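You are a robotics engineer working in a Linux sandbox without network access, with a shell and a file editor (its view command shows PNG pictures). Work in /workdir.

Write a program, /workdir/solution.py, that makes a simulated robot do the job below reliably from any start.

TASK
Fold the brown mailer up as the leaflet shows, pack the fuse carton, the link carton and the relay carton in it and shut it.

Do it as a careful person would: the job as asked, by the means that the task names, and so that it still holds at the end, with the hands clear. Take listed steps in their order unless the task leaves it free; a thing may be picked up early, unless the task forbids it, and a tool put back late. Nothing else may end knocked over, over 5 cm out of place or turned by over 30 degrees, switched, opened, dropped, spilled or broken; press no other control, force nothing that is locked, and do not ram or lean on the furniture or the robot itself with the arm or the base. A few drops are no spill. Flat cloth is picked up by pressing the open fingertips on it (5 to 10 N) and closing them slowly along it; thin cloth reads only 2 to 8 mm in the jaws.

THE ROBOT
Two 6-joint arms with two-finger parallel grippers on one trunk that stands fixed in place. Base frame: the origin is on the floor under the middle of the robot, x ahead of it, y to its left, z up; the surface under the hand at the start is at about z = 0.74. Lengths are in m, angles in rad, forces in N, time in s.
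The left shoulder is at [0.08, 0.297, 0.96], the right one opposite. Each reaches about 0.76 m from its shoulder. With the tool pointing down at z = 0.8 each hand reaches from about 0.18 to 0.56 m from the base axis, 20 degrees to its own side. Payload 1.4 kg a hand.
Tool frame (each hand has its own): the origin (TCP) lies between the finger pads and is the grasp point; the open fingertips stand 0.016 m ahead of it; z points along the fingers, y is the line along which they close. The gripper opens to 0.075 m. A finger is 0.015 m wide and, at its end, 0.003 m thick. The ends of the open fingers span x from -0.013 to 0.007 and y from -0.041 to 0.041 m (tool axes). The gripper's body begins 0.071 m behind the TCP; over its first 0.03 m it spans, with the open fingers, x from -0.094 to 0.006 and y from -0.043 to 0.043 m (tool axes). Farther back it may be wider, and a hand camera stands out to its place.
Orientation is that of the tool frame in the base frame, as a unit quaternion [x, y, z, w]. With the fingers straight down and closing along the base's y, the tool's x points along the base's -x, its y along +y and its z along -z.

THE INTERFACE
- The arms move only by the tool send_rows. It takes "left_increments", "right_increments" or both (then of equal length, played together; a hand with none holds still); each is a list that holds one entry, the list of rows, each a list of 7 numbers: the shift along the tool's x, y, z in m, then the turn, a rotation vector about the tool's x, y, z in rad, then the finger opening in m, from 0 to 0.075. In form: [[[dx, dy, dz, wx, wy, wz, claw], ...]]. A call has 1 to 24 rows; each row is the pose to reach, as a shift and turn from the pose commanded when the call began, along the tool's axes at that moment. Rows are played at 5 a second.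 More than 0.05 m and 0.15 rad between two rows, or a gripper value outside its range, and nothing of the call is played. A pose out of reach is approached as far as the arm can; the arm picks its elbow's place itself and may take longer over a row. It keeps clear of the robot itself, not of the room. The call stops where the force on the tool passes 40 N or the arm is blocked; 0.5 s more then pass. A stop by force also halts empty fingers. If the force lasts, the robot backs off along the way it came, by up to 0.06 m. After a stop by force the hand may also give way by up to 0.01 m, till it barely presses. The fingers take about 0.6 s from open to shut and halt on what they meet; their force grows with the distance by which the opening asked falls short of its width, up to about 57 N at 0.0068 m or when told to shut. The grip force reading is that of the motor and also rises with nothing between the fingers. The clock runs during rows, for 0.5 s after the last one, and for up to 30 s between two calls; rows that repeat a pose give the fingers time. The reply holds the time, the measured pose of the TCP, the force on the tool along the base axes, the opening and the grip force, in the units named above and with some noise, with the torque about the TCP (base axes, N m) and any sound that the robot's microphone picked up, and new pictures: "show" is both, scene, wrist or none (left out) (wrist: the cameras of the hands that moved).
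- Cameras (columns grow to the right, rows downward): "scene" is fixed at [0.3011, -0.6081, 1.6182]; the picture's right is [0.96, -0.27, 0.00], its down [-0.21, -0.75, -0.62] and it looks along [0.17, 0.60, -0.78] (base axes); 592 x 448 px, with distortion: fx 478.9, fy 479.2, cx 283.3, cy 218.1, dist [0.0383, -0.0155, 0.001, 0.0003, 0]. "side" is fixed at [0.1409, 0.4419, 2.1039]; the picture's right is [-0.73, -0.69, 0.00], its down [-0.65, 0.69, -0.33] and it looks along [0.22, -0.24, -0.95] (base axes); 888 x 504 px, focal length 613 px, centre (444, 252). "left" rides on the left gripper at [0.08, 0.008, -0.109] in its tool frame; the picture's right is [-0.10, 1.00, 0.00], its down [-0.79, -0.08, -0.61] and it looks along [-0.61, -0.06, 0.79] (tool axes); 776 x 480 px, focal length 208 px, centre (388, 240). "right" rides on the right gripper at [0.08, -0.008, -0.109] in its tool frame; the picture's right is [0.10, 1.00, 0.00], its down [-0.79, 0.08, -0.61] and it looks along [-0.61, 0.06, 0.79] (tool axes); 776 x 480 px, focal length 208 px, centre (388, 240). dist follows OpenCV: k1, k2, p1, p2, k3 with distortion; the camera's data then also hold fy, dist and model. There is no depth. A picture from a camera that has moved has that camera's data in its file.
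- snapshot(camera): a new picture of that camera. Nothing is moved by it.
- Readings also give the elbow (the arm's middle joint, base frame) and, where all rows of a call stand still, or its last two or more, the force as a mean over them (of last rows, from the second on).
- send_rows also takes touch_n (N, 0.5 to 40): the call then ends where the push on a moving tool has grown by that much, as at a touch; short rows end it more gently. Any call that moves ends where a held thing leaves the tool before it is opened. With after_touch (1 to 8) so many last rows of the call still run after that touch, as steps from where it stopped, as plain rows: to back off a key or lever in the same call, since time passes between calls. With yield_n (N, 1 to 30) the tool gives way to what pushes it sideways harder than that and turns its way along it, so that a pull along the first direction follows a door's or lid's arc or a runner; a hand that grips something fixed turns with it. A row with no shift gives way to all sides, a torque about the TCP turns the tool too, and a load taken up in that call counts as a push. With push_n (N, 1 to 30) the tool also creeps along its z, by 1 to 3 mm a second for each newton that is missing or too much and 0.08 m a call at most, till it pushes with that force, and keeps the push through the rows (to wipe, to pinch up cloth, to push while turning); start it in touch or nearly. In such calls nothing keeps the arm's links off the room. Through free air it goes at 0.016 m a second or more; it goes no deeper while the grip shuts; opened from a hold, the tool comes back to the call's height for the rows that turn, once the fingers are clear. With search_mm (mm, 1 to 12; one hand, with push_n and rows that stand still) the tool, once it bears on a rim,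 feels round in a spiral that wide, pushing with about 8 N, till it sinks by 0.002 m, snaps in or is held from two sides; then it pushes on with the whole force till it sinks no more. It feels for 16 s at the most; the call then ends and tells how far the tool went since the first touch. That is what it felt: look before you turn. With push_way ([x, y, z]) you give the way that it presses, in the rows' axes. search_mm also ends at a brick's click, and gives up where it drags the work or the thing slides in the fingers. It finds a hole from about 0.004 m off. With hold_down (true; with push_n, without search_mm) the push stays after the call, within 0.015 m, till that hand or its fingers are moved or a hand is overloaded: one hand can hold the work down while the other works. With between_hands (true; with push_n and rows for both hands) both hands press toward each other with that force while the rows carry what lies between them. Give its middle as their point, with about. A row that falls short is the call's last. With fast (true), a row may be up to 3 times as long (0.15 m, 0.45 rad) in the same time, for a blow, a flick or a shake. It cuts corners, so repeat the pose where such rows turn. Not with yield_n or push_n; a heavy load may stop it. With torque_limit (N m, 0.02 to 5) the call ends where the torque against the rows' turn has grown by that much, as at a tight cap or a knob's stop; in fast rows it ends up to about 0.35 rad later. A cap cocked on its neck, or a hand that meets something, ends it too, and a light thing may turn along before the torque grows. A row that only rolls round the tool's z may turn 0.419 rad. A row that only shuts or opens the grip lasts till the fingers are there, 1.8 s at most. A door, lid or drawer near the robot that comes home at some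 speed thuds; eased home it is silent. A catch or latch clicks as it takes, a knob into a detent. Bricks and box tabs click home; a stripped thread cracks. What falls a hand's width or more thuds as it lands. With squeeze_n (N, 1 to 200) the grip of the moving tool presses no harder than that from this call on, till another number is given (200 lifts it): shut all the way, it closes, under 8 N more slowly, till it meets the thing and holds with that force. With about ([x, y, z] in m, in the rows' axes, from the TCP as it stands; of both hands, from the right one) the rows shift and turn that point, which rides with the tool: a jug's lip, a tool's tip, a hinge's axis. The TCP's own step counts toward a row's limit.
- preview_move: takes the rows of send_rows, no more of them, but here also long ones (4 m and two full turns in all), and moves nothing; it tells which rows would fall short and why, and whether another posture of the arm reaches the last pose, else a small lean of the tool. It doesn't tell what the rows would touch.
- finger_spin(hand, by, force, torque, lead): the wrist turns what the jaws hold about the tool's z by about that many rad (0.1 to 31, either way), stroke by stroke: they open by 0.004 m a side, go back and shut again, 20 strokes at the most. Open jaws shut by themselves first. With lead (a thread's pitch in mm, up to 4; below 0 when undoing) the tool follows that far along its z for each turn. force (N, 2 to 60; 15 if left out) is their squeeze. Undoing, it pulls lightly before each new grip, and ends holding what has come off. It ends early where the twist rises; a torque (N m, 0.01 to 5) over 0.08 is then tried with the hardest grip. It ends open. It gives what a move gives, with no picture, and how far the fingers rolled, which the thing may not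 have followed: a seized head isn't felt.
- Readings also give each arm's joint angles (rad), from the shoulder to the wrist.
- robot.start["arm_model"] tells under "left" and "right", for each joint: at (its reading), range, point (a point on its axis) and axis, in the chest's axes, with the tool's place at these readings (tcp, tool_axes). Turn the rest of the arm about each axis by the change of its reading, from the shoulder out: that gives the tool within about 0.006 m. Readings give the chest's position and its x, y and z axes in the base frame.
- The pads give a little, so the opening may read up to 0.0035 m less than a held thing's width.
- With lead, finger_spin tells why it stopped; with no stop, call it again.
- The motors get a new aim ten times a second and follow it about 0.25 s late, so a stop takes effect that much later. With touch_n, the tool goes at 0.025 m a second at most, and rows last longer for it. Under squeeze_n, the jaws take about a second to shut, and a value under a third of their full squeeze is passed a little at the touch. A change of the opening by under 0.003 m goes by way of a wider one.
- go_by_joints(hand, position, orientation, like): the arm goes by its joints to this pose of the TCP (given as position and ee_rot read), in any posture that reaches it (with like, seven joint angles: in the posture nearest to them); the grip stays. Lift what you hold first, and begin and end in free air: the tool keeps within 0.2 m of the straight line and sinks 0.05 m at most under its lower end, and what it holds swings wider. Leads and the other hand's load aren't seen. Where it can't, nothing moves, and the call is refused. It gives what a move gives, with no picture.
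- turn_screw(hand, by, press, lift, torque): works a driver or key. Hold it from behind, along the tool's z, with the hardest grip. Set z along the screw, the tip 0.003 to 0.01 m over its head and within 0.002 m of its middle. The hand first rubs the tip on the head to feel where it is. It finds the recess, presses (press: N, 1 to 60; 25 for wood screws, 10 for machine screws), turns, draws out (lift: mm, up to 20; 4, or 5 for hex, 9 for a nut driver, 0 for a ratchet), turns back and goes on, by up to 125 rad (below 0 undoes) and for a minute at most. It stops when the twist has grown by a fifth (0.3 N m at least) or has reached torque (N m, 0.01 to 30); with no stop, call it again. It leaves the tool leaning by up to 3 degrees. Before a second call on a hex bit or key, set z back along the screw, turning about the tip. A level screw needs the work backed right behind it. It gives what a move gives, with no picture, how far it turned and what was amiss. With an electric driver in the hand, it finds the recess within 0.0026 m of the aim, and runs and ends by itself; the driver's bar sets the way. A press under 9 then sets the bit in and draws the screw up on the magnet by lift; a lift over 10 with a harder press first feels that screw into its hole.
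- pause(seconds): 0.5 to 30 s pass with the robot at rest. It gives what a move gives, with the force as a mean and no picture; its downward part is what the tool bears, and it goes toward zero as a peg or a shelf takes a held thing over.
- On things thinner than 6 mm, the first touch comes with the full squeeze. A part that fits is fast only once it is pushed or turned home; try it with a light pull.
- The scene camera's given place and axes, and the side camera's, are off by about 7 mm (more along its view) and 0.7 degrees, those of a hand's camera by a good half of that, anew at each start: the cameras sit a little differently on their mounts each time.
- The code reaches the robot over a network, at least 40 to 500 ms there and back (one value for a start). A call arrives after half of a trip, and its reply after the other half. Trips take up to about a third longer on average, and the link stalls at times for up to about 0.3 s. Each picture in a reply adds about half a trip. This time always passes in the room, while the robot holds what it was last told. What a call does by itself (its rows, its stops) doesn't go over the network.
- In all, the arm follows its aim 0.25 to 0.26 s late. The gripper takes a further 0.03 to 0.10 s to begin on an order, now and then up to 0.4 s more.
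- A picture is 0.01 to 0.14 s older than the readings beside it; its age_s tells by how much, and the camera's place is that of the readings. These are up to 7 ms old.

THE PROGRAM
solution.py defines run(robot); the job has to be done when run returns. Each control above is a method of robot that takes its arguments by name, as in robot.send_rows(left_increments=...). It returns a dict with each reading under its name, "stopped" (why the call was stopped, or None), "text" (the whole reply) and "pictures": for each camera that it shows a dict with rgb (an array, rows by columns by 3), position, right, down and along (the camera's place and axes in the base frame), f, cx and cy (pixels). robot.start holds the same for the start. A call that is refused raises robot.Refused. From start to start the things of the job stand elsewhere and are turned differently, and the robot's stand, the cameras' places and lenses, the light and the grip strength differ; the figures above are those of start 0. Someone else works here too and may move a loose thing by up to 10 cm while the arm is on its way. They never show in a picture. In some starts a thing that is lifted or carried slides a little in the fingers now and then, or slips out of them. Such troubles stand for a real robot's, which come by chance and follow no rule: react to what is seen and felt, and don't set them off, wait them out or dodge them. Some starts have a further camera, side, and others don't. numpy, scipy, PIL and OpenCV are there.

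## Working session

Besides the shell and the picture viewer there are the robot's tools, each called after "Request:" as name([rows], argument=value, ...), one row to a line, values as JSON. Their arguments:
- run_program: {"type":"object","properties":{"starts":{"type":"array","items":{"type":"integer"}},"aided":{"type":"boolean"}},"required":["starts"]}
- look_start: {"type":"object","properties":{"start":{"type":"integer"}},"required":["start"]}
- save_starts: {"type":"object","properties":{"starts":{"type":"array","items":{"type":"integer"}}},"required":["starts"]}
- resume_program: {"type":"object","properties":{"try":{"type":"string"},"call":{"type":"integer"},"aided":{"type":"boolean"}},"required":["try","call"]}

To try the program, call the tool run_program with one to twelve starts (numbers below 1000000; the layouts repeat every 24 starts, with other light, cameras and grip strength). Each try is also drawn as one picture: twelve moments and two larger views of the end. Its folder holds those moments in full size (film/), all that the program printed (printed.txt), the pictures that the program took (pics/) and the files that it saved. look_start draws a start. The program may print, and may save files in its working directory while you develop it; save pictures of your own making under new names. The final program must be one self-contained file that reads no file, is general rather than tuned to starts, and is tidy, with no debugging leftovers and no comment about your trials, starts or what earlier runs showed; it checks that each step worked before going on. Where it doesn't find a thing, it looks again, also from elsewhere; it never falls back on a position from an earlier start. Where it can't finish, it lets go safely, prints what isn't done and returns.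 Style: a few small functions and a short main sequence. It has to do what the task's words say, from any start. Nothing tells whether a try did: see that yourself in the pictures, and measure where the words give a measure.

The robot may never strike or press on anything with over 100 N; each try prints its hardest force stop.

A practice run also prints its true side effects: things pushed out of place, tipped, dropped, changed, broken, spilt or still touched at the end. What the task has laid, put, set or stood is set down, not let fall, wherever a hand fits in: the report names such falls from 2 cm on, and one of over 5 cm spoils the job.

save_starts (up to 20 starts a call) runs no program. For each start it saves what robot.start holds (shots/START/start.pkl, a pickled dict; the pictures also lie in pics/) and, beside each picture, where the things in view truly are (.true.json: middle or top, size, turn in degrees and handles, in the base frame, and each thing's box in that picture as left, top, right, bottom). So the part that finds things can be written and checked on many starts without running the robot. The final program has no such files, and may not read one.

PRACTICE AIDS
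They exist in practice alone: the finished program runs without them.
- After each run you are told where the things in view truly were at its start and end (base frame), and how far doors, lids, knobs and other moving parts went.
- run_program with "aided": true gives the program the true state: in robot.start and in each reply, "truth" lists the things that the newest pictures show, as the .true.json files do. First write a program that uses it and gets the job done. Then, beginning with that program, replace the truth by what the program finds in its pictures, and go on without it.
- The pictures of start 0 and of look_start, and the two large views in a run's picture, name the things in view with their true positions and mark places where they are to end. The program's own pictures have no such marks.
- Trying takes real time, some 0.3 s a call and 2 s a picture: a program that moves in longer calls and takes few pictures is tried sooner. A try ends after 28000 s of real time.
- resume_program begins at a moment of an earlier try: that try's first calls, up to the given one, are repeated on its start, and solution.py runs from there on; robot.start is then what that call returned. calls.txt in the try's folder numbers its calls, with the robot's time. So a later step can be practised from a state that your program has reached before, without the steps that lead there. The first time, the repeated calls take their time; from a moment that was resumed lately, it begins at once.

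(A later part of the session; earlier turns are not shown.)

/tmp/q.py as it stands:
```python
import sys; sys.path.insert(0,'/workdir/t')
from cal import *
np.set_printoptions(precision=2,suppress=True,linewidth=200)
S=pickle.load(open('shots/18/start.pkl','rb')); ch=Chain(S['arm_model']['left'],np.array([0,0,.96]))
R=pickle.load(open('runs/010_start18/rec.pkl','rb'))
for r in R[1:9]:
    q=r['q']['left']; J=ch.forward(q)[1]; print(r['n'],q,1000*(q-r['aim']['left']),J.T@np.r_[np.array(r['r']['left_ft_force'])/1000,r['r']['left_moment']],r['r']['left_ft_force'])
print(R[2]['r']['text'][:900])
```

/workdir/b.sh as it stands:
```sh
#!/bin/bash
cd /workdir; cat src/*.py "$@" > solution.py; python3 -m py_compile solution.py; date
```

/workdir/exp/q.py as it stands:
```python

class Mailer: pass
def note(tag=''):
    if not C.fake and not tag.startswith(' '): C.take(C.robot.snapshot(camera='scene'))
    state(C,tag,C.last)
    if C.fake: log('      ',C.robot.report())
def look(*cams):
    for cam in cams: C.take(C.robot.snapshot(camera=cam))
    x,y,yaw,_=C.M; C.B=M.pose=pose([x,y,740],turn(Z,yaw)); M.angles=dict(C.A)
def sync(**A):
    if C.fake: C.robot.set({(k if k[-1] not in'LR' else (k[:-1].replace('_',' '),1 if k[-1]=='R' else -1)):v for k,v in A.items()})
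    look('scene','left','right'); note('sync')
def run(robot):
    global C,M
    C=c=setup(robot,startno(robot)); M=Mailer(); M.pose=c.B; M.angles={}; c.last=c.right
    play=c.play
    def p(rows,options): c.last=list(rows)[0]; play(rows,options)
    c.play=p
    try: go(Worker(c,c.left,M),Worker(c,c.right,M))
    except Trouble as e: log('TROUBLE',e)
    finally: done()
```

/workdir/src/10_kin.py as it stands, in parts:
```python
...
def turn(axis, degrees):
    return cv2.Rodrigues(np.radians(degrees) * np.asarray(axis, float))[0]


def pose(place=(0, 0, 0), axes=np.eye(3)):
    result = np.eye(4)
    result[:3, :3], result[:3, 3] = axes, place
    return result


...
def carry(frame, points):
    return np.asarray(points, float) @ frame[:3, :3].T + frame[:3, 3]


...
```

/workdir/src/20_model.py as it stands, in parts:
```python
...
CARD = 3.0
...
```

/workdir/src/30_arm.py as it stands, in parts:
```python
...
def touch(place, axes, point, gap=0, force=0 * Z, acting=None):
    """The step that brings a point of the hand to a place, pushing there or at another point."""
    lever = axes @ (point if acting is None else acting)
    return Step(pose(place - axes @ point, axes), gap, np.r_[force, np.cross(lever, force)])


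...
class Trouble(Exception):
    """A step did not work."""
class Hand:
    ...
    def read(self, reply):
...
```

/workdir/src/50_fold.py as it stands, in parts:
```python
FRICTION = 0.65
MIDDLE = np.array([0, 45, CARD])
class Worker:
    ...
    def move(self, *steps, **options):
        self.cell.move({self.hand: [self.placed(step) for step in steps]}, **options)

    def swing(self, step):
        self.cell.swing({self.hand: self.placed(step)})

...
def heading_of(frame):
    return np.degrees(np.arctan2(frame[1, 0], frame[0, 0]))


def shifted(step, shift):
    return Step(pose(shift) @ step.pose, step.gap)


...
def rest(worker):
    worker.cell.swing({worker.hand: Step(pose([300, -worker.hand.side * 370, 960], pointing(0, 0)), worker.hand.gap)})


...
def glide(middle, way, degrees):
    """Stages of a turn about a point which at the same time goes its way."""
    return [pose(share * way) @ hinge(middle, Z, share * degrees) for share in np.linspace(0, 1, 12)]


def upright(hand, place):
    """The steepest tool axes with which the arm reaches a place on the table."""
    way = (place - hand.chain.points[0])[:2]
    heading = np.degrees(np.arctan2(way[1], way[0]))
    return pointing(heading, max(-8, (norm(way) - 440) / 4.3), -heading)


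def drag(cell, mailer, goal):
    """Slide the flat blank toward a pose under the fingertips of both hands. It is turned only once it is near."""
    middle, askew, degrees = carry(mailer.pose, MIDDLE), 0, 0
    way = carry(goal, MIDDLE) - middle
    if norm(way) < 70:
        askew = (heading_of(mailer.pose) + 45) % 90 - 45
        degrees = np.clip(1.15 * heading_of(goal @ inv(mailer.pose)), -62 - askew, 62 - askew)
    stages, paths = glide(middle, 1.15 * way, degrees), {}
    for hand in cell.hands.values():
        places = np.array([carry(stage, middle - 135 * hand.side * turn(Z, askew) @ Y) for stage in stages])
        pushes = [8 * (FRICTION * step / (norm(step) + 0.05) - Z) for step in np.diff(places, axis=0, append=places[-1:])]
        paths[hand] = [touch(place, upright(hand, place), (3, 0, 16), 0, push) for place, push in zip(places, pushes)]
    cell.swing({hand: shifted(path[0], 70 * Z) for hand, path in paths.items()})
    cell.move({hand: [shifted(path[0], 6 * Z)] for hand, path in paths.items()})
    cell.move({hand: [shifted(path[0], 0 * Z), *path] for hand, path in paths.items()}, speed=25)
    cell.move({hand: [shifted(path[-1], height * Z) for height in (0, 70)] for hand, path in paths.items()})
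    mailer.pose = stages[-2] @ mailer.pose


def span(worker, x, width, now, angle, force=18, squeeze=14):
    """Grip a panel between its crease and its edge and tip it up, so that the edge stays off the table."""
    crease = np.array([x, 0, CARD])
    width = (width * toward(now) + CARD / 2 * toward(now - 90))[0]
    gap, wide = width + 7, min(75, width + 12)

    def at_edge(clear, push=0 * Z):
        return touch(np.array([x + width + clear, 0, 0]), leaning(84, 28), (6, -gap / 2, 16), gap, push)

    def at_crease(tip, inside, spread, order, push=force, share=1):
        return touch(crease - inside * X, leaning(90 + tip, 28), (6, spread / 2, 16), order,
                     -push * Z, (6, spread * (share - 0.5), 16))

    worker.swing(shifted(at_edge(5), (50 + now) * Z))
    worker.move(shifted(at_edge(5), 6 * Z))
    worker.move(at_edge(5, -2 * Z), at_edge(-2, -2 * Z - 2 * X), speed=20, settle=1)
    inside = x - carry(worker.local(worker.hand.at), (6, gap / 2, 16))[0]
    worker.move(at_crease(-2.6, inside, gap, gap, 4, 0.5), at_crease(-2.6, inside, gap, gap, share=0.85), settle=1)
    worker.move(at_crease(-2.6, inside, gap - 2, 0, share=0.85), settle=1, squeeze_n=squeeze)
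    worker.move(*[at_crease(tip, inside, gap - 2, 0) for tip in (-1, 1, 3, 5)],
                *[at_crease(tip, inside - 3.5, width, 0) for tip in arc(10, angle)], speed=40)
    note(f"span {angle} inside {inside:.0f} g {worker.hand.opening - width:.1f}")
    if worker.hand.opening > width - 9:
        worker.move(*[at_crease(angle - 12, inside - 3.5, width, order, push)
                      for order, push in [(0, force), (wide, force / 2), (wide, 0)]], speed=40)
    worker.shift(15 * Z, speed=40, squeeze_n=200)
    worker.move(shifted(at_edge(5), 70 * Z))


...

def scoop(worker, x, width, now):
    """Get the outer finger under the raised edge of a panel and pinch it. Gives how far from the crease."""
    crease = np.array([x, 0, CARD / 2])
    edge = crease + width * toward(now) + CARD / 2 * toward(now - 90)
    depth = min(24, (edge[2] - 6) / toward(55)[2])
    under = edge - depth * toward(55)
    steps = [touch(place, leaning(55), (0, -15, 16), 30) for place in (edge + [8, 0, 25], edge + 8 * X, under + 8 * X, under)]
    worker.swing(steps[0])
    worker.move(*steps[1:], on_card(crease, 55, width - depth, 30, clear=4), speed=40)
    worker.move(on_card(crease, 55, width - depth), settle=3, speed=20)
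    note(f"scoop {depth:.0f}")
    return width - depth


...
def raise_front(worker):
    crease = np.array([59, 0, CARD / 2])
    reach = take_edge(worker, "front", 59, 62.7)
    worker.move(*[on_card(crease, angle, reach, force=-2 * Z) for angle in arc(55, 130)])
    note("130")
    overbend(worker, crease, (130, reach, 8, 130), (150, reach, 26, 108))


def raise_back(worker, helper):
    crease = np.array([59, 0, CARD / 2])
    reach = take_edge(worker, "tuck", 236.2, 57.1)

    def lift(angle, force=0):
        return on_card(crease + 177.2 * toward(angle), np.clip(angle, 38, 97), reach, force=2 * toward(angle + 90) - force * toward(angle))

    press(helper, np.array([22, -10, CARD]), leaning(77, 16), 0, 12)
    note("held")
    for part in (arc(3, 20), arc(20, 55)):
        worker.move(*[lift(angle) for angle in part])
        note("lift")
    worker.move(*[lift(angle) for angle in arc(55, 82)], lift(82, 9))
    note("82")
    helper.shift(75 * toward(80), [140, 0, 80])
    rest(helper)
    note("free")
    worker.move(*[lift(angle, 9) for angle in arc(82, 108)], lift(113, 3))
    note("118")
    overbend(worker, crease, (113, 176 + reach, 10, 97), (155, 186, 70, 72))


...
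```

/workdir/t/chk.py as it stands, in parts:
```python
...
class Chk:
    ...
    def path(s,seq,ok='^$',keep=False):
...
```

View /workdir/start0/pics/000_scene.png

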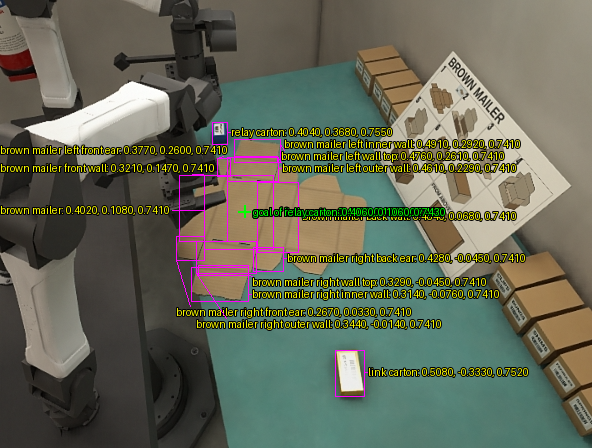

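```bash
cd /workdir; cat t/fake.py; cat t/u.py; cat t/show.py; cat runs/043_start18/log.txt; ls runs/043_start18
```

```text
# local mujoco stand-in for the robot and the blank (dev only)
import sys,pickle,os,mujoco,traceback; sys.path.insert(0,'/workdir/t')
from u import *
os.makedirs('/tmp/fake',exist_ok=True); os.chdir('/tmp/fake')
exec(compile(open('/workdir/solution.py').read(),'/workdir/solution.py','exec')); exec(open('/workdir/t/geo.py').read())
SAG=SAG*0; EL=np.radians(float(os.environ.get('EL',19)))
f3=lambda v:' '.join('%.6g'%x for x in np.ravel(v))
LONG={'front':'front wall','back':'back wall','lid':'lid','tuck':'tuck flap','outer':'outer wall','rim':'wall top','inner':'inner wall','wing':'lid wing','front ear':'front ear','back ear':'back ear'}
sn=lambda n:n if isinstance(n,str) else n[0].replace(' ','_')+'LR'[n[1]>0]
class FakeRobot:
    Refused=RuntimeError; fake=True
    def __init__(s,n,B=None):
        s.start=pickle.load(open(f'/workdir/shots/{n}/start.pkl','rb')); T=truth(n); t=T['brown mailer']
        s.B=B if B is not None else pose([t['centre'][0]*1000,t['centre'][1]*1000,740],turn(Z,t['yaw']))
        s.H={h:Hand(h,s.start) for h in('left','right')}; A=[];W=[];ACT=[];EQ=[]; s.V={}
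        def geom(name,v,at): A.append(f'<mesh name="{name}" vertex="{f3(v/1000)}"/>'); s.V[name]=v; return f'<geom name="{name}" type="mesh" mesh="{name}" {at}/>'
        for k,(hn,h) in enumerate(s.H.items()):
            ch=h.chain; P=arm_parts(h,ch.home,0); c=hn[0].upper(); at=f'contype="{2<<k}" conaffinity="{1+(4>>k)}" friction="0.45" mass="0"'
            own={2:['fore'],3:['m5','l4'],5:['body','motor','cam','rod']}
            for j in range(6):
                kp=STIFFNESS[j]; W.append(f'<body gravcomp="1"><inertial pos="{f3(ch.points[j]/1000)}" mass="0.4" diaginertia="1e-3 1e-3 1e-3"/><joint name="{c}{j}" pos="{f3(ch.points[j]/1000)}" axis="{f3(ch.axes[j])}" damping="{kp*.05}" frictionloss="{.3 if j<3 else .04}"/>'+''.join(geom(c+p,P[p],at) for p in own.get(j,[])))
                ACT.append(f'<position joint="{c}{j}" kp="{kp}"/>')
            for g in(1,-1):
                pad=carry(ch.tool,box((-7,6),(-g*.15,g*1),(15.5,-14)))
                W.append(f'<body gravcomp="1"><inertial pos="{f3(ch.tool[:3,3]/1000)}" mass="0.1" diaginertia="1e-4 1e-4 1e-4"/><joint name="{c}g{g}" type="slide" axis="{f3(g*ch.tool[:3,1])}" damping="400" armature="1"/>'+geom(c+"f%+d"%g,P["f%+d"%g],at.replace("0.45","0.9"))+geom(c+'F%+d'%g,P['F%+d'%g],at)+geom(c+'p%+d'%g,pad,at.replace('0.45','1'))+'</body>')
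            ACT.append(f'<position joint="{c}g1" kp="33000" forcerange="-114 114"/>'); EQ.append(f'<joint joint1="{c}g1" joint2="{c}g-1" solref="0.004 1" solimp="0.99 0.999 0.001"/>'); W.append('</body>'*6)
        def panel(n):
            par,pt,ax,o=PANELS[n]; o=np.where(np.abs(o)==62,o*66/62,o); v=carry(s.B,np.r_[np.c_[o,0*o[:,0]],np.c_[o,0*o[:,0]+3]]); ln=np.ptp(o@ax[:2])
            j='<freejoint name="box"/>' if par is None else f'<joint name="{sn(n)}" pos="{f3(carry(s.B,pt)/1000)}" axis="{f3(s.B[:3,:3]@ax)}" stiffness="{ln*.007}" damping="{ln*5e-5}" armature="3e-5" range="-60 178"/>'
            return f'<body name="{sn(n)}">{j}'+geom(sn(n),v,'density="260" friction="0.4" contype="1" conaffinity="7"')+''.join(panel(k) for k in PANELS if PANELS[k][0]==n)+'</body>'
        W.append(panel('floor'))
        W.append(geom('table',box((270,950),(-650,650),(700,740)),'friction="0.65" contype="1" conaffinity="7"')+geom('beam',box((-80,150),(-400,400),(830,895)),'contype="1" conaffinity="7"'))
        s.m=m=mujoco.MjModel.from_xml_string(f'<mujoco><option timestep="0.001" integrator="implicitfast" cone="elliptic" impratio="10"><flag multiccd="enable"/></option><default><geom solref="0.003 1" solimp="0.98 0.999 0.0005"/></default><asset>{"".join(A)}</asset><worldbody>{"".join(W)}</worldbody><equality>{"".join(EQ)}</equality><actuator>{"".join(ACT)}</actuator></mujoco>')
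        import copy; s.m2=copy.copy(m); s.m2.geom_margin[m.geom_contype>1]=.012; s.m2.opt.enableflags=0; s.d2=mujoco.MjData(s.m2); s.near={}; s.gn=[m.geom(i).name for i in range(m.ngeom)]
        s.d=d=mujoco.MjData(m); s.names=[n for n in PANELS if n!='floor']; s.adr=np.array([m.joint(sn(n)).qposadr[0] for n in s.names])
        s.jid=[m.joint(sn(n)).id for n in s.names]; s.k0=m.jnt_stiffness[s.jid].copy()
        d.qpos[[6,7,14,15]]=.0375; d.ctrl[[6,13]]=.0375; s.frames=[]; s.con={}; s.sim(.1); s.start=dict(s.start,**s.reply())
    def sim(s,t,to=None):
        m,d=s.m,s.d; c0=d.ctrl.copy(); n=int(t/.005); f=np.zeros(6)
        for i in range(n):
            if to is not None: d.ctrl[:]=c0+(to-c0)*(i+1)/n
            mujoco.mj_step(m,d,5); q=d.qpos[s.adr]; m.qpos_spring[s.adr]=np.clip(m.qpos_spring[s.adr],np.minimum(.72*(q-EL),.58*q),np.maximum(q*1.8,q*.72)+EL)
            m.jnt_stiffness[s.jid]=np.minimum(m.jnt_stiffness[s.jid],s.k0*np.interp(np.degrees(np.abs(q)),[11,16],[1,.16]))
            if i%10==9:
                now={}
                for k in np.nonzero(m.geom_contype[d.contact.geom].max(1)>1)[0]:
                    mujoco.mj_contactForce(m,d,k,f); key='/'.join(sorted(m.geom(g).name for g in d.contact.geom[k])); now[key]=now.get(key,0)+f[0]
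                for k,v in now.items(): s.con[k]=max(s.con.get(k,0),v)
        s.d2.qpos[:]=d.qpos; mujoco.mj_kinematics(s.m2,s.d2); mujoco.mj_collision(s.m2,s.d2)
        for (a,b),x in zip(s.d2.contact.geom,s.d2.contact.dist):
            if m.geom_contype[a]<m.geom_contype[b]: a,b=b,a
            if m.geom_contype[a]>1 and s.gn[a][1]!='p': key=s.gn[a].rstrip('+-1')+'/'+s.gn[b]; s.near[key]=min(s.near.get(key,99),x*1000)
    def report(s):
        F={}
        for k,v in s.allcon.items():
            k='/'.join(x[0]+'f' if x[1:2]=='p' and x[0] in 'LR' else x.rstrip('+-1') for x in k.split('/')); F[k]=max(F.get(k,0),v)
        t=' '.join(f'{k}:{F[k]:.0f}N' if k in F else f'{k}:{v:.0f}' for k,v in sorted(s.near.items(),key=lambda x:x[1]) if v<9); s.near={}; s.allcon={}; return t
    allcon={}
    def reply(s):
        for k,v in s.con.items(): s.allcon[k]=max(s.allcon.get(k,0),v)
        d=s.d; r=dict(clock=round(d.time,1),pictures={},stopped=None,text='',con=' '.join(f'{k}:{v:.0f}' for k,v in s.con.items() if v>.1)); s.con={}
        del r['con']
        for k,(hn,h) in enumerate(s.H.items()):
            q=h.chain.home+d.qpos[8*k:8*k+6]; T,Jc=h.chain.forward(q); J=np.zeros(7); J[h.chain.used]=q
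            w=-np.linalg.solve(Jc.T,d.actuator_force[7*k:7*k+6])
            r.update({hn+'_joint angles':J,hn+'_position':T[:3,3]/1000,hn+'_ee_rot':Rotation.from_matrix(T[:3,:3]).as_quat(),hn+'_finger_gap':2*d.qpos[8*k+6],hn+'_ft_force':w[:3]*1000,hn+'_gripper_force':round(-d.actuator_force[7*k+6]/2,1)})
        b=d.body('floor'); s.now=F=pose(b.xpos*1000,b.xmat.reshape(3,3))@s.B
        r['truth']=[dict(name='brown mailer',centre=(carry(F,(0,0,1.5))/1000).round(3).tolist(),yaw=round(np.degrees(np.arctan2(F[1,0],F[0,0]))),tilt=round(np.degrees(np.arccos(min(1,F[2,2])))))]
        r['truth']+=[dict(name='brown mailer '+(LONG[n] if isinstance(n,str) else ('left ','right ')[n[1]>0]+LONG[n[0]]),now=round(float(np.degrees(d.qpos[a])),1)) for n,a in zip(s.names,s.adr)]
        return r
    def send_rows(s,**k):
        c0=s.d.ctrl.copy(); rows={i:k[hn+'_increments'][0] for i,hn in enumerate(s.H) if hn+'_increments' in k}
        for n in range(len(next(iter(rows.values())))):
            to=s.d.ctrl.copy()
            for i,rr in rows.items():
                ch=list(s.H.values())[i].chain; T=ch.forward(ch.home+c0[7*i:7*i+6])[0]@nudge(np.array(rr[n][:6])*[1000,1000,1000,1,1,1])
                w=offset(ch.forward(ch.home+to[7*i:7*i+6])[0],T); assert norm(w[:3])<50 and norm(w[3:])<.15,w
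                to[7*i:7*i+6]=ch.inverse(T,ch.home+to[7*i:7*i+6])-ch.home; to[7*i+6]=rr[n][6]/2 if rr[n][6]>0 else -.002
                if 'squeeze_n' in k: s.m.actuator_forcerange[7*i+6]=np.array([-2,2])*min(57,k['squeeze_n'])
            s.sim(.2,to)
        s.sim(.4); s.frames.append({n:carry(pose(1000*s.d.xpos[b],s.d.xmat[b].reshape(3,3)),v) for n,v in s.V.items() for b in[s.m.geom(n).bodyid[0]]}); return s.reply()
    def pause(s,**k): s.sim(.3); return s.reply()
    def snapshot(s,**k): return s.reply()
    def set(s,angles):
        for n,a in angles.items(): i=s.adr[s.names.index(n)]; s.d.qpos[i]=s.m.qpos_spring[i]=np.radians(a)
if __name__=='__main__':
    a=[float(x) for x in sys.argv[2:]]
    R=FakeRobot(int(sys.argv[1]),pose([a[0],a[1],740],turn(Z,a[2])) if a else None)
    try: run(R); print('dry run ok')
    except Exception: print(''.join(traceback.format_exc().splitlines(True)[3:]).replace('  File "/workdir/solution.py", ','').replace('~','').replace('^',''))
    pickle.dump((R.B,R.frames),open('frames.pkl','wb'))
import cv2,numpy as np,json,glob
def load(p):
    c=json.load(open(p[:-4]+'.json'))
    for k in('position','right','down','along','dist'):
        if k in c: c[k]=np.array(c[k],float)
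    c['rgb']=cv2.imread(p)[:,:,::-1].copy(); return c
def proj(c,P):
    d=np.asarray(P,float)-c['position']; z=d@c['along']; x=d@c['right']/z; y=d@c['down']/z
    if 'dist' in c:
        k1,k2,p1,p2,k3=c['dist']; r=x*x+y*y; k=1+k1*r+k2*r*r+k3*r**3
        x,y=x*k+2*p1*x*y+p2*(r+2*x*x),y*k+p1*(r+2*y*y)+2*p2*x*y
    return np.stack([c['cx']+c['f']*x,c['cy']+c.get('fy',c['f'])*y],-1)
def truth(s):
    T={}
    for f in glob.glob(f'/workdir/shots/{s}/pics/*.true.json'):
        for t in json.load(open(f))['things']: T[t['name']]=t
    return T
def mont(files,out,cols=3,scale=1.,crop=None):
    ims=[]
    for f in files:
        im=cv2.imread(f) if isinstance(f,str) else f
        if crop: im=im[crop[1]:crop[3],crop[0]:crop[2]]
        im=cv2.resize(im,None,fx=scale,fy=scale,interpolation=cv2.INTER_CUBIC if scale>1 else cv2.INTER_AREA)
        if isinstance(f,str): cv2.putText(im,f.split('/')[-1][:-4],(3,14),0,0.5,(0,0,255),1)
        ims.append(im)
    H=max(i.shape[0] for i in ims);W=max(i.shape[1] for i in ims)
    rows=-(-len(ims)//cols); M=np.zeros((rows*H,cols*W,3),np.uint8)
    for k,i in enumerate(ims): M[k//cols*H:k//cols*H+i.shape[0],k%cols*W:k%cols*W+i.shape[1]]=i
    cv2.imwrite(out,M)
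import sys,glob,os; sys.path.insert(0,'/workdir/t')
from u import *
# show.py run pattern cols scale [x0 y0 x1 y1]
d=sorted(glob.glob('/workdir/runs/*'+('' if sys.argv[1]=='-' else sys.argv[1])))[-1]
fs=[f for p in sys.argv[2].split(',') for f in sorted(glob.glob(f'{d}/pics/{p}.png'))]
print(d,len(fs))
if os.path.exists('/workdir/v/a.jpg'): os.remove('/workdir/v/a.jpg')
mont(fs,'/workdir/v/a.jpg',int(sys.argv[3]),float(sys.argv[4]),[int(a) for a in sys.argv[5:9]])
7 dragged l err[-0.2 -0.6 -1.4] F[ 0  1 -1] g0.1 (353, -17, -94.0, 0) rimR=1.0
14 dragged l err[-0.5 -2.  -2.9] F[ 0  0 -1] g0.1 (356, 29, -141.0, 0) 
21 dragged l err[ 0.5  0.9 -1.8] F[ 2 -2 -1] g0.1 (351, 32, -161.0, 0) 
28 dragged l err[ 1.9 -0.2 -1.2] F[-5  5 -1] g0.1 (353, 32, -162.0, 0) 
35 dragged l err[ 1.4 -1.  -1.3] F[ 0 -1 -1] g0.1 (355, 32, -164.0, 0) 
42 dragged l err[ 2.1  0.6 -1.4] F[-3  1  0] g0.1 (356, 32, -165.0, 0) 
TROUBLE drag
calls.txt
film
film.png
log.txt
pics
printed.txt
rec.pkl
solution.py
```

```bash
cd /workdir; cat > exp/e.py <<'E'
def take_edge(w,name,x,width):
    for i in range(3):
        span(w,x,width,M.angles.get(name,0),50-M.angles.get(name,0)); look(w.hand.name); note('rel')
        if M.angles[name]>17: return scoop(w,x,width,M.angles[name])
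    raise Trouble('span')
def go(L,R):
    sync()
    rest(R)
    raise_front(L); rest(L); look('scene'); note()
    raise_back(R,L); rest(R); look('scene'); note()
E
./b.sh exp/dev.py exp/q.py exp/e.py; time python3 t/fake.py 18 356 32 -165; cat /tmp/fake/log.txt; tail -3 runs/043_start18/calls.txt | cut -c1-200
```

```text
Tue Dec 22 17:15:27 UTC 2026
dry run ok
3 sync r err[0. 0. 0.] F[0 0 0] g75.0 (356, 32, -165, 0) 
       
10 span 50.0 inside 1 g -3.9 l err[1.3 1.5 1.1] F[ 1  0 21] g58.8 (356, 33, -165, 0) front=51.9
       Lf/front:21N Lf/floor:24N Lf/table:17N
14 rel l err[ 0.1 -0.2 -0.1] F[0 1 0] g69.7  front=22.7
       Lf/front:21N Lf/floor:3N Lf/table:3
17 scoop 22 l err[0.  2.3 1.7] F[0 0 0] g3.2 (357, 30, -165, 1) front=53.4
       Lcam/beam:21N Lf/front:60N Lf/table:1
18 130 l err[-0.1  1.2  0.7] F[0 1 4] g3.2 (357, 32, -165, 0) front=129.5
       Lf/front:64N Lcam/beam:8
19   lag 2.8 l err[-0.5 -0.6  2.8] F[1 0 7] g26.2 (357, 31, -165, 0) front=147.5
       Lf/front:37N
20   lag 1.7 l err[-0.6 -0.   2. ] F[ 1 -2  7] g26.2  front=149.2
       Lf/front:7N Lf/floor:9
21   lag 0.9 l err[-0.6  0.4  1.3] F[ 0 -2  7] g26.3  front=150.5
       Lf/front:7N Lf/floor:8
22   lag 0.5 l err[-0.6  0.7  1. ] F[ 0 -3  6] g26.3  
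       Lf/front:7N Lf/floor:8
24 set l err[-0.6  0.8  0.7] F[ 0 -3  6] g26.3  front=151.5
       Lf/front:7N Lf/floor:8
26 left l err[-0.1  0.1 -0.1] F[ 0  0 -1] g26.0 (358, 26, -164, 0) front=87.9
       Lf/front:7N Lf/floor:9
28  l err[-0.2 -0.1 -0. ] F[1 1 0] g26.0  
       
34 span 50.0 inside 2 g -4.0 r err[ 1.1 -0.7  1.3] F[ 4 -2 23] g53.1 (358, 25, -164, 0) tuck=52.6
       Rf/tuck:22N Rf/lid:26N Rf/table:17N
38 rel r err[-0.2  0.  -0.1] F[ 0 -1  0] g64.1  tuck=23.6
       Rf/tuck:21N Rf/lid:4N Rf/table:3
41 scoop 21 r err[ 0.8 -2.2  1. ] F[0 0 0] g3.1 (356, 27, -164, 0) tuck=53.7
       Rf/tuck:61N Rf/table:1
44 held l err[-0.1  0.2  0.7] F[ 0  0 14] g-3.9 (358, 26, -164, 0) front=86.4
       Lf/floor:16N LF/front:0N Rf/tuck:60N Lf/table:3 Lf/front:8
45 lift r err[-0.4 -1.1  1.9] F[-1  0 -1] g3.1  back=19.3 lid=2.0 tuck=16.2
       Lf/floor:17N LF/front:0N Rf/tuck:62N Lf/table:3
46 lift r err[-0.5 -0.5  0.2] F[-1  0 -2] g3.1  back=53.4 tuck=-0.9
       Lf/floor:17N LF/front:0N Rf/tuck:63N Lf/table:3
47 82 r err[-0.7 -0.4  0.1] F[-1  3  8] g3.1  back=79.1 lid=4.1
       Lf/floor:15N LF/front:0N Rf/tuck:64N Lf/table:3
49 free l err[-0.2  0.1 -0. ] F[1 1 0] g-4.0 (356, 27, -164, 0) front=87.9
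       Rf/tuck:78N Lf/floor:13N LF/front:0N Lf/table:3 Lf/front:8
50 118 r err[ 0.1 -0.3 -0.2] F[0 1 3] g3.1  back=109.3 tuck=-16.6
       Rf/tuck:74N
51   lag 1.1 r err[-1.6 -6.8  5.6] F[ 0 -1  3] g69.9 (356, 28, -164, 5) front=85.9 back=147.6 lid=8.1 tuck=11.9
       Rf/tuck:32N Rf/lid:6
52   lag 0.7 r err[-1.5 -7.2  5.3] F[ 0 -1  3] g69.9  
       Rf/tuck:2N Rf/lid:6
53   lag 0.4 r err[-1.5 -7.3  5.1] F[ 0 -1  3] g69.9  
       Rf/tuck:2N Rf/lid:6
54   lag 0.3 r err[-1.5 -7.4  5. ] F[ 0 -1  3] g69.9  
       Rf/tuck:2N Rf/lid:6
56 set r err[-1.4 -7.4  4.8] F[ 0 -1  2] g69.9 (356, 28, -164, 6) 
       Rf/tuck:2N Rf/lid:6
58 left r err[-0.2 -0.1  0.1] F[0 0 0] g70.0 (356, 27, -164, 0) front=87.9 back=84.9 lid=-0.1 tuck=6.9
       Rf/tuck:2N Rf/lid:4
60  r err[-0.2 -0.   0. ] F[ 0 -1  0] g70.0  
       
40 80.6 s send_rows
41 80.8 s snapshot
42 81.2 s snapshot
real	0m12.035s
user	0m11.976s
sys	0m0.119s
```

```bash
cd /workdir; python3 - <<'E'
s=open('src/50_fold.py').read()
a=s.index('def drag('); b=s.index('def span(')
s=s[:a]+'''def press_tracks(cell, stages, near):
    """The ways of two small panels, one for each hand, that stay in easy reach for as many stages as can be."""
    spots = [(side * x, y, CARD) for side in (1, -1) for x, y in [(127, -88), (135, 0), (203, 0), (127, 88), (118, 185)]]
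    tracks = np.array([carry(stage, spots) for stage in stages]).swapaxes(0, 1)

    def merit(pair):
        reach = np.max([norm((track - hand.chain.points[0])[:, :2], axis=1) for track, hand in zip(pair, cell.hands.values())], 0)
        fine = (reach < 520) & (np.min(pair, 0)[:, 0] > near) & ((pair[0] - pair[1])[:, 1] > 170)
        return np.cumprod(fine).sum(), -reach.max()

    best = max(((left, right) for left in tracks for right in tracks), key=merit)
    return np.array(best)[:, :merit(best)[0]]


def drag(cell, mailer, goal, near=345):
    """Slide the flat blank toward a pose under the fingertips of both hands. It is turned only once it is near."""
    middle = carry(mailer.pose, MIDDLE)
    way = carry(goal, MIDDLE) - middle
    degrees = heading_of(goal @ inv(mailer.pose)) if norm(way) < 70 else 0
    stages, paths = [stage @ mailer.pose for stage in glide(middle, 1.1 * way, 1.1 * degrees)], {}
    for hand, places in zip(cell.hands.values(), press_tracks(cell, stages, near)):
        pushes = [8 * (FRICTION * step / (norm(step) + 0.05) - Z) for step in np.diff(places, axis=0, append=places[-1:])]
        paths[hand] = [touch(place, upright(hand, place), (3, 0, 16), 0, push) for place, push in zip(places, pushes)]
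        note(f" {len(places)} {carry(inv(mailer.pose), places[0])} {places[0]} {places[-1]}")
    cell.swing({hand: shifted(path[0], 70 * Z) for hand, path in paths.items()})
    cell.move({hand: [shifted(path[0], 6 * Z)] for hand, path in paths.items()})
    cell.move({hand: [shifted(path[0], 0 * Z), *path] for hand, path in paths.items()}, speed=25)
    cell.move({hand: [shifted(path[-1], height * Z) for height in (0, 70)] for hand, path in paths.items()})
    mailer.pose = stages[len(places) - 1]
    note(f" aimed {mailer.pose[:2, 3]} {heading_of(mailer.pose):.0f}")


'''+s[b:]
open('src/50_fold.py','w').write(s)
E
cat > exp/e.py <<'E'
def take_edge(w,name,x,width):
    for i in range(3):
        span(w,x,width,M.angles.get(name,0),50-M.angles.get(name,0)); look(w.hand.name); note('rel')
        if M.angles[name]>17: return scoop(w,x,width,M.angles[name])
    raise Trouble('span')
def go(L,R):
    sync()
    G=pose([400,30,740],turn(Z,180))
    for i in range(4):
        drag(C,M,G); look('right'); note('dragged')
        if abs(heading_of(G@inv(M.pose)))<4 and norm((G-M.pose)[:3,3])<12: break
    else: raise Trouble('drag')
    rest(R)
    raise_front(L); rest(L); look('scene'); note()
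    raise_back(R,L); rest(R); look('scene'); note()
E
./b.sh exp/dev.py exp/q.py exp/e.py; time python3 t/fake.py 18 356 32 -165; grep -v '^     ' /tmp/fake/log.txt | head -20
```

```text
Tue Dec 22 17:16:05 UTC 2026
dry run ok
3 sync r err[0. 0. 0.] F[0 0 0] g75.0 (356, 32, -165, 0) 
3  12 [-127.  -88.    3.] [455.9 149.9 743. ] [533.7 114.3 743. ] r err[0. 0. 0.] F[0 0 0] g75.0  
3  12 [-118.  185.    3.] [ 517.9 -116.2  743. ] [ 517.5 -158.4  743. ] r err[0. 0. 0.] F[0 0 0] g75.0  
8  aimed [404.4  29.6] 178 l err[-0.3  0.1 -0. ] F[0 0 0] g-4.0 (382, 31, -173, 0) 
9 dragged l err[-0.3  0.  -0. ] F[0 0 0] g-4.0  
9  12 [-127.  -88.    3.] [497.3 133.8 743. ] [529.9 116.3 743. ] l err[-0.3  0.  -0. ] F[0 0 0] g-4.0  
9  12 [-118.  185.    3.] [ 521.7 -138.2  743. ] [ 517.5 -156.6  743. ] l err[-0.3  0.  -0. ] F[0 0 0] g-4.0  
13  aimed [401.8  29.9] 179 l err[-0.3  0.  -0. ] F[0 0 0] g-4.0 (390, 30, -176, 0) 
14 dragged l err[-0.3  0.  -0. ] F[0 0 0] g-4.0  
14  12 [-127.  -88.    3.] [510.6 126.6 743. ] [528.6 117.1 743. ] l err[-0.3  0.  -0. ] F[0 0 0] g-4.0  
14  12 [-118.  185.    3.] [ 520.6 -146.3  743. ] [ 517.7 -155.8  743. ] l err[-0.3  0.  -0. ] F[0 0 0] g-4.0  
18  aimed [401.  30.] 180 l err[-0.3  0.  -0. ] F[0 0 0] g-4.0 (393, 29, -177, 0) 
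19 dragged l err[-0.3  0.  -0. ] F[0 0 0] g-4.0  
26 span 50.0 inside 1 g -3.9 l err[1.6 1.5 1.1] F[ 2 -1 21] g58.8 (393, 30, -177, 0) front=51.9
30 rel l err[ 0.2 -0.2 -0.2] F[0 1 0] g69.7  front=22.7
33 scoop 22 l err[0.2 2.  1.4] F[0 0 0] g3.2 (394, 28, -177, 1) front=53.6
34 130 l err[-0.   1.5  0.6] F[0 1 4] g3.1 (394, 28, -177, 0) front=129.5
35   lag 3.1 l err[-0.3 -1.2  2.7] F[1 0 7] g26.2  front=147.9
36   lag 1.9 l err[-0.3 -0.6  1.8] F[ 1 -2  7] g26.3  front=149.7
37   lag 1.1 l err[-0.4 -0.2  1.1] F[ 0 -3  6] g26.3  front=151.0
real	0m20.177s
user	0m20.303s
sys	0m0.060s
```

Request:
resume_program(try="043_start18", call=42, aided=true)

```text
start 18: the program ran to its end; ended at 157 s after 51 calls; force stops 0; side effects: none; picture: runs/044_start18/film.png
truly, at the start (base frame, m): brown mailer middle [0.409, -0.043, 0.741], turned -93.0 degrees; fuse carton middle [0.433, 0.261, 0.754], turned -68.0 degrees; brown mailer inside top [0.413, -0.043, 0.743], turned -93.0 degrees; link carton middle [0.328, -0.363, 0.752], turned -79.0 degrees; relay carton middle [0.325, 0.262, 0.755], turned -172.0 degrees; brown mailer right front ear middle [0.313, -0.165, 0.741], turned to -0.0 degrees (shut 90.0, open 0.0); brown mailer front wall middle [0.319, -0.038, 0.741], turned to 0.0 degrees (shut 90.0, open 0.0); brown mailer right outer wall middle [0.402, -0.178, 0.741], turned to -0.0 degrees (shut 90.0, open 0.0); brown mailer right wall top middle [0.4, -0.213, 0.741], turned to 0.0 degrees (shut 90.0, open 0.0); brown mailer right inner wall middle [0.398, -0.247, 0.741], turned to 0.0 degrees (shut 90.0, open 0.0); brown mailer right back ear middle [0.491, -0.174, 0.741], turned to 0.0 degrees (shut 90.0, open 0.0); brown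 mailer back wall middle [0.499, -0.048, 0.741], turned to -0.0 degrees (shut 90.0, open 0.0); brown mailer left front ear middle [0.326, 0.087, 0.741], turned to -0.0 degrees (shut 90.0, open 0.0); brown mailer left outer wall middle [0.416, 0.092, 0.741], turned to -0.0 degrees (shut 90.0, open 0.0); brown mailer left wall top middle [0.418, 0.126, 0.741], turned to 0.0 degrees (shut 90.0, open 0.0); brown mailer left back ear middle [0.504, 0.078, 0.741], turned to 0.0 degrees (shut 90.0, open 0.0)
truly, at the end (base frame, m): brown mailer middle [0.393, 0.037, 0.742], turned -177.0 degrees; fuse carton middle [0.448, 0.274, 0.754], turned -43.0 degrees; brown mailer inside top [0.393, 0.033, 0.743], turned -177.0 degrees; link carton middle [0.328, -0.363, 0.752], turned -79.0 degrees; relay carton middle [0.325, 0.262, 0.755], turned -172.0 degrees; brown mailer front wall middle [0.388, 0.128, 0.742], turned to 0.2 degrees (shut 90.0, open 0.0); brown mailer right front ear middle [0.262, 0.12, 0.742], turned to 0.1 degrees (shut 90.0, open 0.0); brown mailer left front ear middle [0.514, 0.133, 0.742], turned to 0.1 degrees (shut 90.0, open 0.0); brown mailer right outer wall middle [0.258, 0.031, 0.742], turned to 0.2 degrees (shut 90.0, open 0.0); brown mailer left outer wall middle [0.528, 0.044, 0.742], turned to 0.0 degrees (shut 90.0, open 0.0); brown mailer back wall middle [0.398, -0.053, 0.742], turned to 0.0 degrees (shut 90.0, open 0.0); brown mailer right wall top middle [0.223, 0.029, 0.742], turned to 0.5 degrees (shut 90.0, open 0.0); brown mailer left wall top middle [0.563, 0.046, 0.742], turned to 0.3 degrees (shut 90.0, open 0.0); brown mailer right back ear middle [0.271, -0.058, 0.742], turned to 0.1 degrees (shut 90.0, open 0.0); brown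 mailer left back ear middle [0.523, -0.045, 0.742], turned to 0.2 degrees (shut 90.0, open 0.0); brown mailer right inner wall middle [0.189, 0.027, 0.742], turned to -0.0 degrees (shut 90.0, open 0.0)
truly, parts that move: brown mailer right front ear turns from 90 (shut) to 0 (open) degrees: -0 at the start, -0 to 0.1 on the way, 0.1 at the end; brown mailer front wall turns from 90 (shut) to 0 (open) degrees: 0 at the start, 0 to 0.2 on the way, 0.2 at the end; brown mailer right outer wall turns from 90 (shut) to 0 (open) degrees: -0 at the start, -0.1 to 0.2 on the way, 0.2 at the end; brown mailer right wall top turns from 90 (shut) to 0 (open) degrees: 0 at the start, 0 to 1 on the way, 0.5 at the end; brown mailer right inner wall turns from 90 (shut) to 0 (open) degrees: 0 at the start, 0 to 0 on the way, -0 at the end; brown mailer right back ear turns from 90 (shut) to 0 (open) degrees: 0 at the start, 0 to 0.1 on the way, 0.1 at the end; brown mailer back wall turns from 90 (shut) to 0 (open) degrees: -0 at the start, -0 to -0 on the way, 0 at the end; brown mailer left front ear turns from 90 (shut) to 0 (open) degrees: -0 at the start, -0.1 to 0.1 on the way, 0.1 at the end
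```

```bash
cd /workdir; cat $(ls -d runs/* | tail -1)/log.txt
```

```text
4 sync r err[0. 0. 0.] F[ 1 -1 -1] g0.0 (356, 32, -165.0, 0) 
4  12 [-127.  -88.    3.] [455.9 149.9 743. ] [533.7 114.3 743. ] r err[0. 0. 0.] F[ 1 -1 -1] g0.0  
4  12 [-118.  185.    3.] [ 517.9 -116.2  743. ] [ 517.5 -158.4  743. ] r err[0. 0. 0.] F[ 1 -1 -1] g0.0  
9  aimed [404.4  29.6] 178 l err[-2.  -2.6 -1.2] F[-3  3  0] g0.1 (391, 27, -176.0, 0) 
11 dragged l err[-1.5 -2.9 -1.2] F[-4  2  0] g0.1  
11  12 [-127.  -88.    3.] [511.6 123.6 743. ] [528.5 117.4 743. ] l err[-1.5 -2.9 -1.2] F[-4  2  0] g0.1  
11  12 [-118.  185.    3.] [ 521.6 -149.3  743. ] [ 517.6 -155.5  743. ] l err[-1.5 -2.9 -1.2] F[-4  2  0] g0.1  
15  aimed [400.9  30.3] 180 l err[-0.6 -1.1 -0. ] F[-8  4  0] g0.1 (393, 27, -177.0, 0) 
17 dragged l err[-0.6 -1.1 -0. ] F[-8  4  0] g0.1  
25 span 50.0 inside 12 g -34.0 l err[  2.8   7.7 -13.6] F[ 1 11 12] g28.7 (393, 31, -177.0, 0) 
29 rel l err[-0.6 -1.5  0.6] F[-3  2 -1] g70.0 (393, 32, -177.0, 0) 
36 span 49.9 inside 13 g -32.6 l err[  3.9   4.4 -12.8] F[ 2 -4 10] g30.1 (393, 35, -177.0, 0) 
40 rel l err[-1.2 -1.3  0.2] F[-2  2 -2] g69.0  
47 span 50.0 inside 12 g -40.7 l err[  3.1   6.2 -15.3] F[-2  1  5] g22.0 (393, 37, -177.0, 0) 
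51 rel l err[-2.1 -2.2  0.9] F[-3  1 -1] g69.7  
TROUBLE span
```

```bash
cd /workdir; python3 - <<'E'
s=open('src/50_fold.py').read()
s=s.replace('''def span(worker, x, width, now, angle, force=18, squeeze=14):''','''def span(worker, crease, width, now, angle, force=18, squeeze=14):''')
s=s.replace('''    crease = np.array([x, 0, CARD])
    width = (width''','''    x, y, _ = crease = crease + CARD / 2 * Z
    width = (width''')
s=s.replace("np.array([x + width + clear, 0, 0])","np.array([x + width + clear, y, 0])")
s=s.replace('''def scoop(worker, x, width, now):''','''def scoop(worker, crease, width, now):''')
s=s.replace('''    crease = np.array([x, 0, CARD / 2])
    edge = crease''','''    edge = crease''')
s=s.replace('''    crease = np.array([59, 0, CARD / 2])
    reach = take_edge(worker, "front", 59, 62.7)''','''    crease = np.array([59, 28, CARD / 2])
    reach = take_edge(worker, "front", crease, 62.7)''')
s=s.replace('take_edge(worker, "tuck", 236.2, 57.1)','take_edge(worker, "tuck", crease + 177.2 * X, 57.1)')
open('src/50_fold.py','w').write(s)
E
cat > exp/e.py <<'E'
def take_edge(w,name,x,width):
    for i in range(3):
        span(w,x,width,M.angles.get(name,0),50-M.angles.get(name,0)); look(w.hand.name); note('rel')
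        if M.angles[name]>17: return scoop(w,x,width,M.angles[name])
    raise Trouble('span')
def go(L,R):
    sync()
    rest(R)
    raise_front(L); rest(L); look('scene'); note()
    raise_back(R,L); rest(R); look('scene'); note()
E
./b.sh exp/dev.py exp/q.py exp/e.py; time python3 t/fake.py 18 393 37 -177; cat /tmp/fake/log.txt | head -14
```

```text
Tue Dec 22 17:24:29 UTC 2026
dry run ok
3 sync r err[0. 0. 0.] F[0 0 0] g75.0 (393, 37, -177, 0) 
       
10 span 50.0 inside 1 g -3.9 l err[1.5 1.5 1.1] F[ 2 -1 21] g58.8 (393, 38, -177, 0) front=52.0
       Lf/front:23N Lf/floor:23N Lf/table:17N
14 rel l err[ 0.2 -0.1 -0.2] F[-1  1  0] g69.7  front=22.8
       Lf/front:21N Lf/floor:5N Lf/table:3
17 scoop 22 l err[0.2 1.8 1.3] F[0 0 1] g3.1 (394, 36, -177, 1) front=53.7
       Lf/front:60N Lf/table:1
18 130 l err[-0.1  1.6  0.8] F[0 1 4] g3.2 (394, 36, -177, 0) front=129.5
       Lf/front:61N
19   lag 3.0 l err[-0.4 -0.7  2.9] F[1 0 7] g26.2  front=147.6
       Lf/front:37N
20   lag 1.8 l err[-0.5 -0.1  2. ] F[ 1 -2  7] g26.2  front=149.3
       Lf/front:7N Lf/floor:9
real	0m15.496s
user	0m15.196s
sys	0m0.204s
```

Request:
resume_program(try="044_start18", call=93, aided=true)

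```text
start 18: the program ran to its end; ended at 265 s after 61 calls; force stops 1, the hardest at 40 N; side effects: none; picture: runs/045_start18/film.png
truly, at the start (base frame, m): brown mailer middle [0.409, -0.043, 0.741], turned -93.0 degrees; fuse carton middle [0.433, 0.261, 0.754], turned -68.0 degrees; brown mailer inside top [0.413, -0.043, 0.743], turned -93.0 degrees; link carton middle [0.328, -0.363, 0.752], turned -79.0 degrees; relay carton middle [0.325, 0.262, 0.755], turned -172.0 degrees; brown mailer right front ear middle [0.313, -0.165, 0.741], turned to -0.0 degrees (shut 90.0, open 0.0); brown mailer front wall middle [0.319, -0.038, 0.741], turned to 0.0 degrees (shut 90.0, open 0.0); brown mailer right outer wall middle [0.402, -0.178, 0.741], turned to -0.0 degrees (shut 90.0, open 0.0); brown mailer right wall top middle [0.4, -0.213, 0.741], turned to 0.0 degrees (shut 90.0, open 0.0); brown mailer right inner wall middle [0.398, -0.247, 0.741], turned to 0.0 degrees (shut 90.0, open 0.0); brown mailer right back ear middle [0.491, -0.174, 0.741], turned to 0.0 degrees (shut 90.0, open 0.0); brown mailer back wall middle [0.499, -0.048, 0.741], turned to -0.0 degrees (shut 90.0, open 0.0); brown mailer left front ear middle [0.326, 0.087, 0.741], turned to -0.0 degrees (shut 90.0, open 0.0); brown mailer left outer wall middle [0.416, 0.092, 0.741], turned to -0.0 degrees (shut 90.0, open 0.0); brown mailer left wall top middle [0.418, 0.126, 0.741], turned to 0.0 degrees (shut 90.0, open 0.0); brown mailer left back ear middle [0.504, 0.078, 0.741], turned to 0.0 degrees (shut 90.0, open 0.0)
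truly, at the end (base frame, m): brown mailer middle [0.393, -0.002, 0.742], turned -178.0 degrees; fuse carton middle [0.448, 0.274, 0.754], turned -43.0 degrees; brown mailer inside top [0.393, -0.006, 0.743], turned -178.0 degrees; link carton middle [0.328, -0.363, 0.752], turned -79.0 degrees; relay carton middle [0.325, 0.262, 0.755], turned -172.0 degrees; brown mailer tuck flap middle [0.404, -0.265, 0.752], turned to 21.0 degrees (shut 90.0, open 0.0); brown mailer lid middle [0.4, -0.182, 0.742], turned to -0.3 degrees (shut 90.0, open 0.0); brown mailer right lid wing middle [0.285, -0.187, 0.742], turned to 0.2 degrees (shut 90.0, open 0.0); brown mailer left lid wing middle [0.516, -0.178, 0.742], turned to 0.1 degrees (shut 90.0, open 0.0); brown mailer back wall middle [0.397, -0.093, 0.742], turned to -0.0 degrees (shut 90.0, open 0.0); brown mailer right back ear middle [0.271, -0.096, 0.742], turned to 0.1 degrees (shut 90.0, open 0.0); brown mailer left back ear middle [0.523, -0.086, 0.742], turned to 0.2 degrees (shut 90.0, open 0.0); brown mailer right outer wall middle [0.258, -0.008, 0.742], turned to 0.1 degrees (shut 90.0, open 0.0); brown mailer left outer wall middle [0.528, 0.003, 0.742], turned to 0.1 degrees (shut 90.0, open 0.0); brown mailer right wall top middle [0.224, -0.009, 0.742], turned to 0.5 degrees (shut 90.0, open 0.0); brown mailer left wall top middle [0.563, 0.004, 0.742], turned to 0.2 degrees (shut 90.0, open 0.0)
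truly, parts that move: brown mailer right front ear turns from 90 (shut) to 0 (open) degrees: -0 at the start, -0 to 0.1 on the way, 0.1 at the end; brown mailer front wall turns from 90 (shut) to 0 (open) degrees: 0 at the start, 0 to 51.4 on the way, 21.6 at the end; brown mailer right outer wall turns from 90 (shut) to 0 (open) degrees: -0 at the start, -0 to 0.5 on the way, 0.1 at the end; brown mailer right wall top turns from 90 (shut) to 0 (open) degrees: 0 at the start, 0 to 0.6 on the way, 0.5 at the end; brown mailer right inner wall turns from 90 (shut) to 0 (open) degrees: 0 at the start, 0 to 0 on the way, -0 at the end; brown mailer right back ear turns from 90 (shut) to 0 (open) degrees: 0 at the start, 0 to 0.1 on the way, 0.1 at the end; brown mailer back wall turns from 90 (shut) to 0 (open) degrees: -0 at the start, -0 to 0.1 on the way, -0 at the end; brown mailer left front ear turns from 90 (shut) to 0 (open) degrees: -0 at the start, -0.1 to 0.1 on the way, 0.1 at the end
```

```bash
cd /workdir; tail -2 runs/044_start18/calls.txt; cat $(ls -d runs/* | tail -1)/log.txt
```

```text
92 156.6 s snapshot
93 157.0 s snapshot
4 sync r err[0. 0. 0.] F[ 1 -1  0] g0.0 (393, 37, -177.0, 0) 
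12 span 49.8 inside 10 g -23.3 l err[ 5.1  4.7 -9.8] F[ 2 -3 12] g39.4 (392, 35, -177.0, 0) front=12.2
16 rel l err[ 1.7 -0.2 -0.8] F[-2  2  0] g69.3 (392, 36, -177.0, 0) 
23 span 37.8 inside 12 g -3.8 l err[ 5.3 -1.2 -2.3] F[ 1 -2 19] g57.8 (392, 30, -177.0, 0) front=51.4
28 rel l err[ 0.4  0.6 -0.2] F[-2  1 -1] g68.7  front=21.3
32 scoop 21 l err[ 1.4  1.1 -0.3] F[0 1 0] g0.0 (393, -1, -178.0, 0) 
34 130 l err[ 2.7  3.1 -3.3] F[ 2 -4  1] g0.0  
35   lag -7.7 l err[ 3.7  8.2 -3.8] F[-2  4 -1] g26.0  
36   lag -2.8 l err[ 1.4  3.6 -1. ] F[-2  2 -2] g26.0  
37   lag -0.5 l err[0.9 0.8 0. ] F[-3  5 -2] g26.0  
38   lag 0.5 l err[0.2 0.4 0.8] F[ 1 -1  1] g26.0  
41 set l err[0.4 0.5 0.9] F[ 1 -1 -1] g26.0  
44 left l err[-0.3  0.6 -1. ] F[ 3 -1 -1] g26.0  
47  l err[-0.3 -0.3 -2.1] F[ 2  0 -2] g26.0  
54 span 49.7 inside 4 g -5.6 r err[ 5.9  2.5 -2.3] F[ 2  1 19] g51.5 (393, -3, -178.0, 0) tuck=52.7
59 rel r err[ 3.8 -0.5 -2.5] F[ 0  0 -1] g64.3 (393, -2, -178.0, 0) tuck=21.0
  # 61 {'stopped in row 9 (right hand)': 'the force on the tool passed its limit at 40 N (the readings are from after the stop); the commanded pose is now the measured one'}
TROUBLE a move was stopped: stopped in row 9 (right hand): the force on the tool passed its limit at 40 N (the readings are from after the stop); the commanded pose is now the measured one
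```

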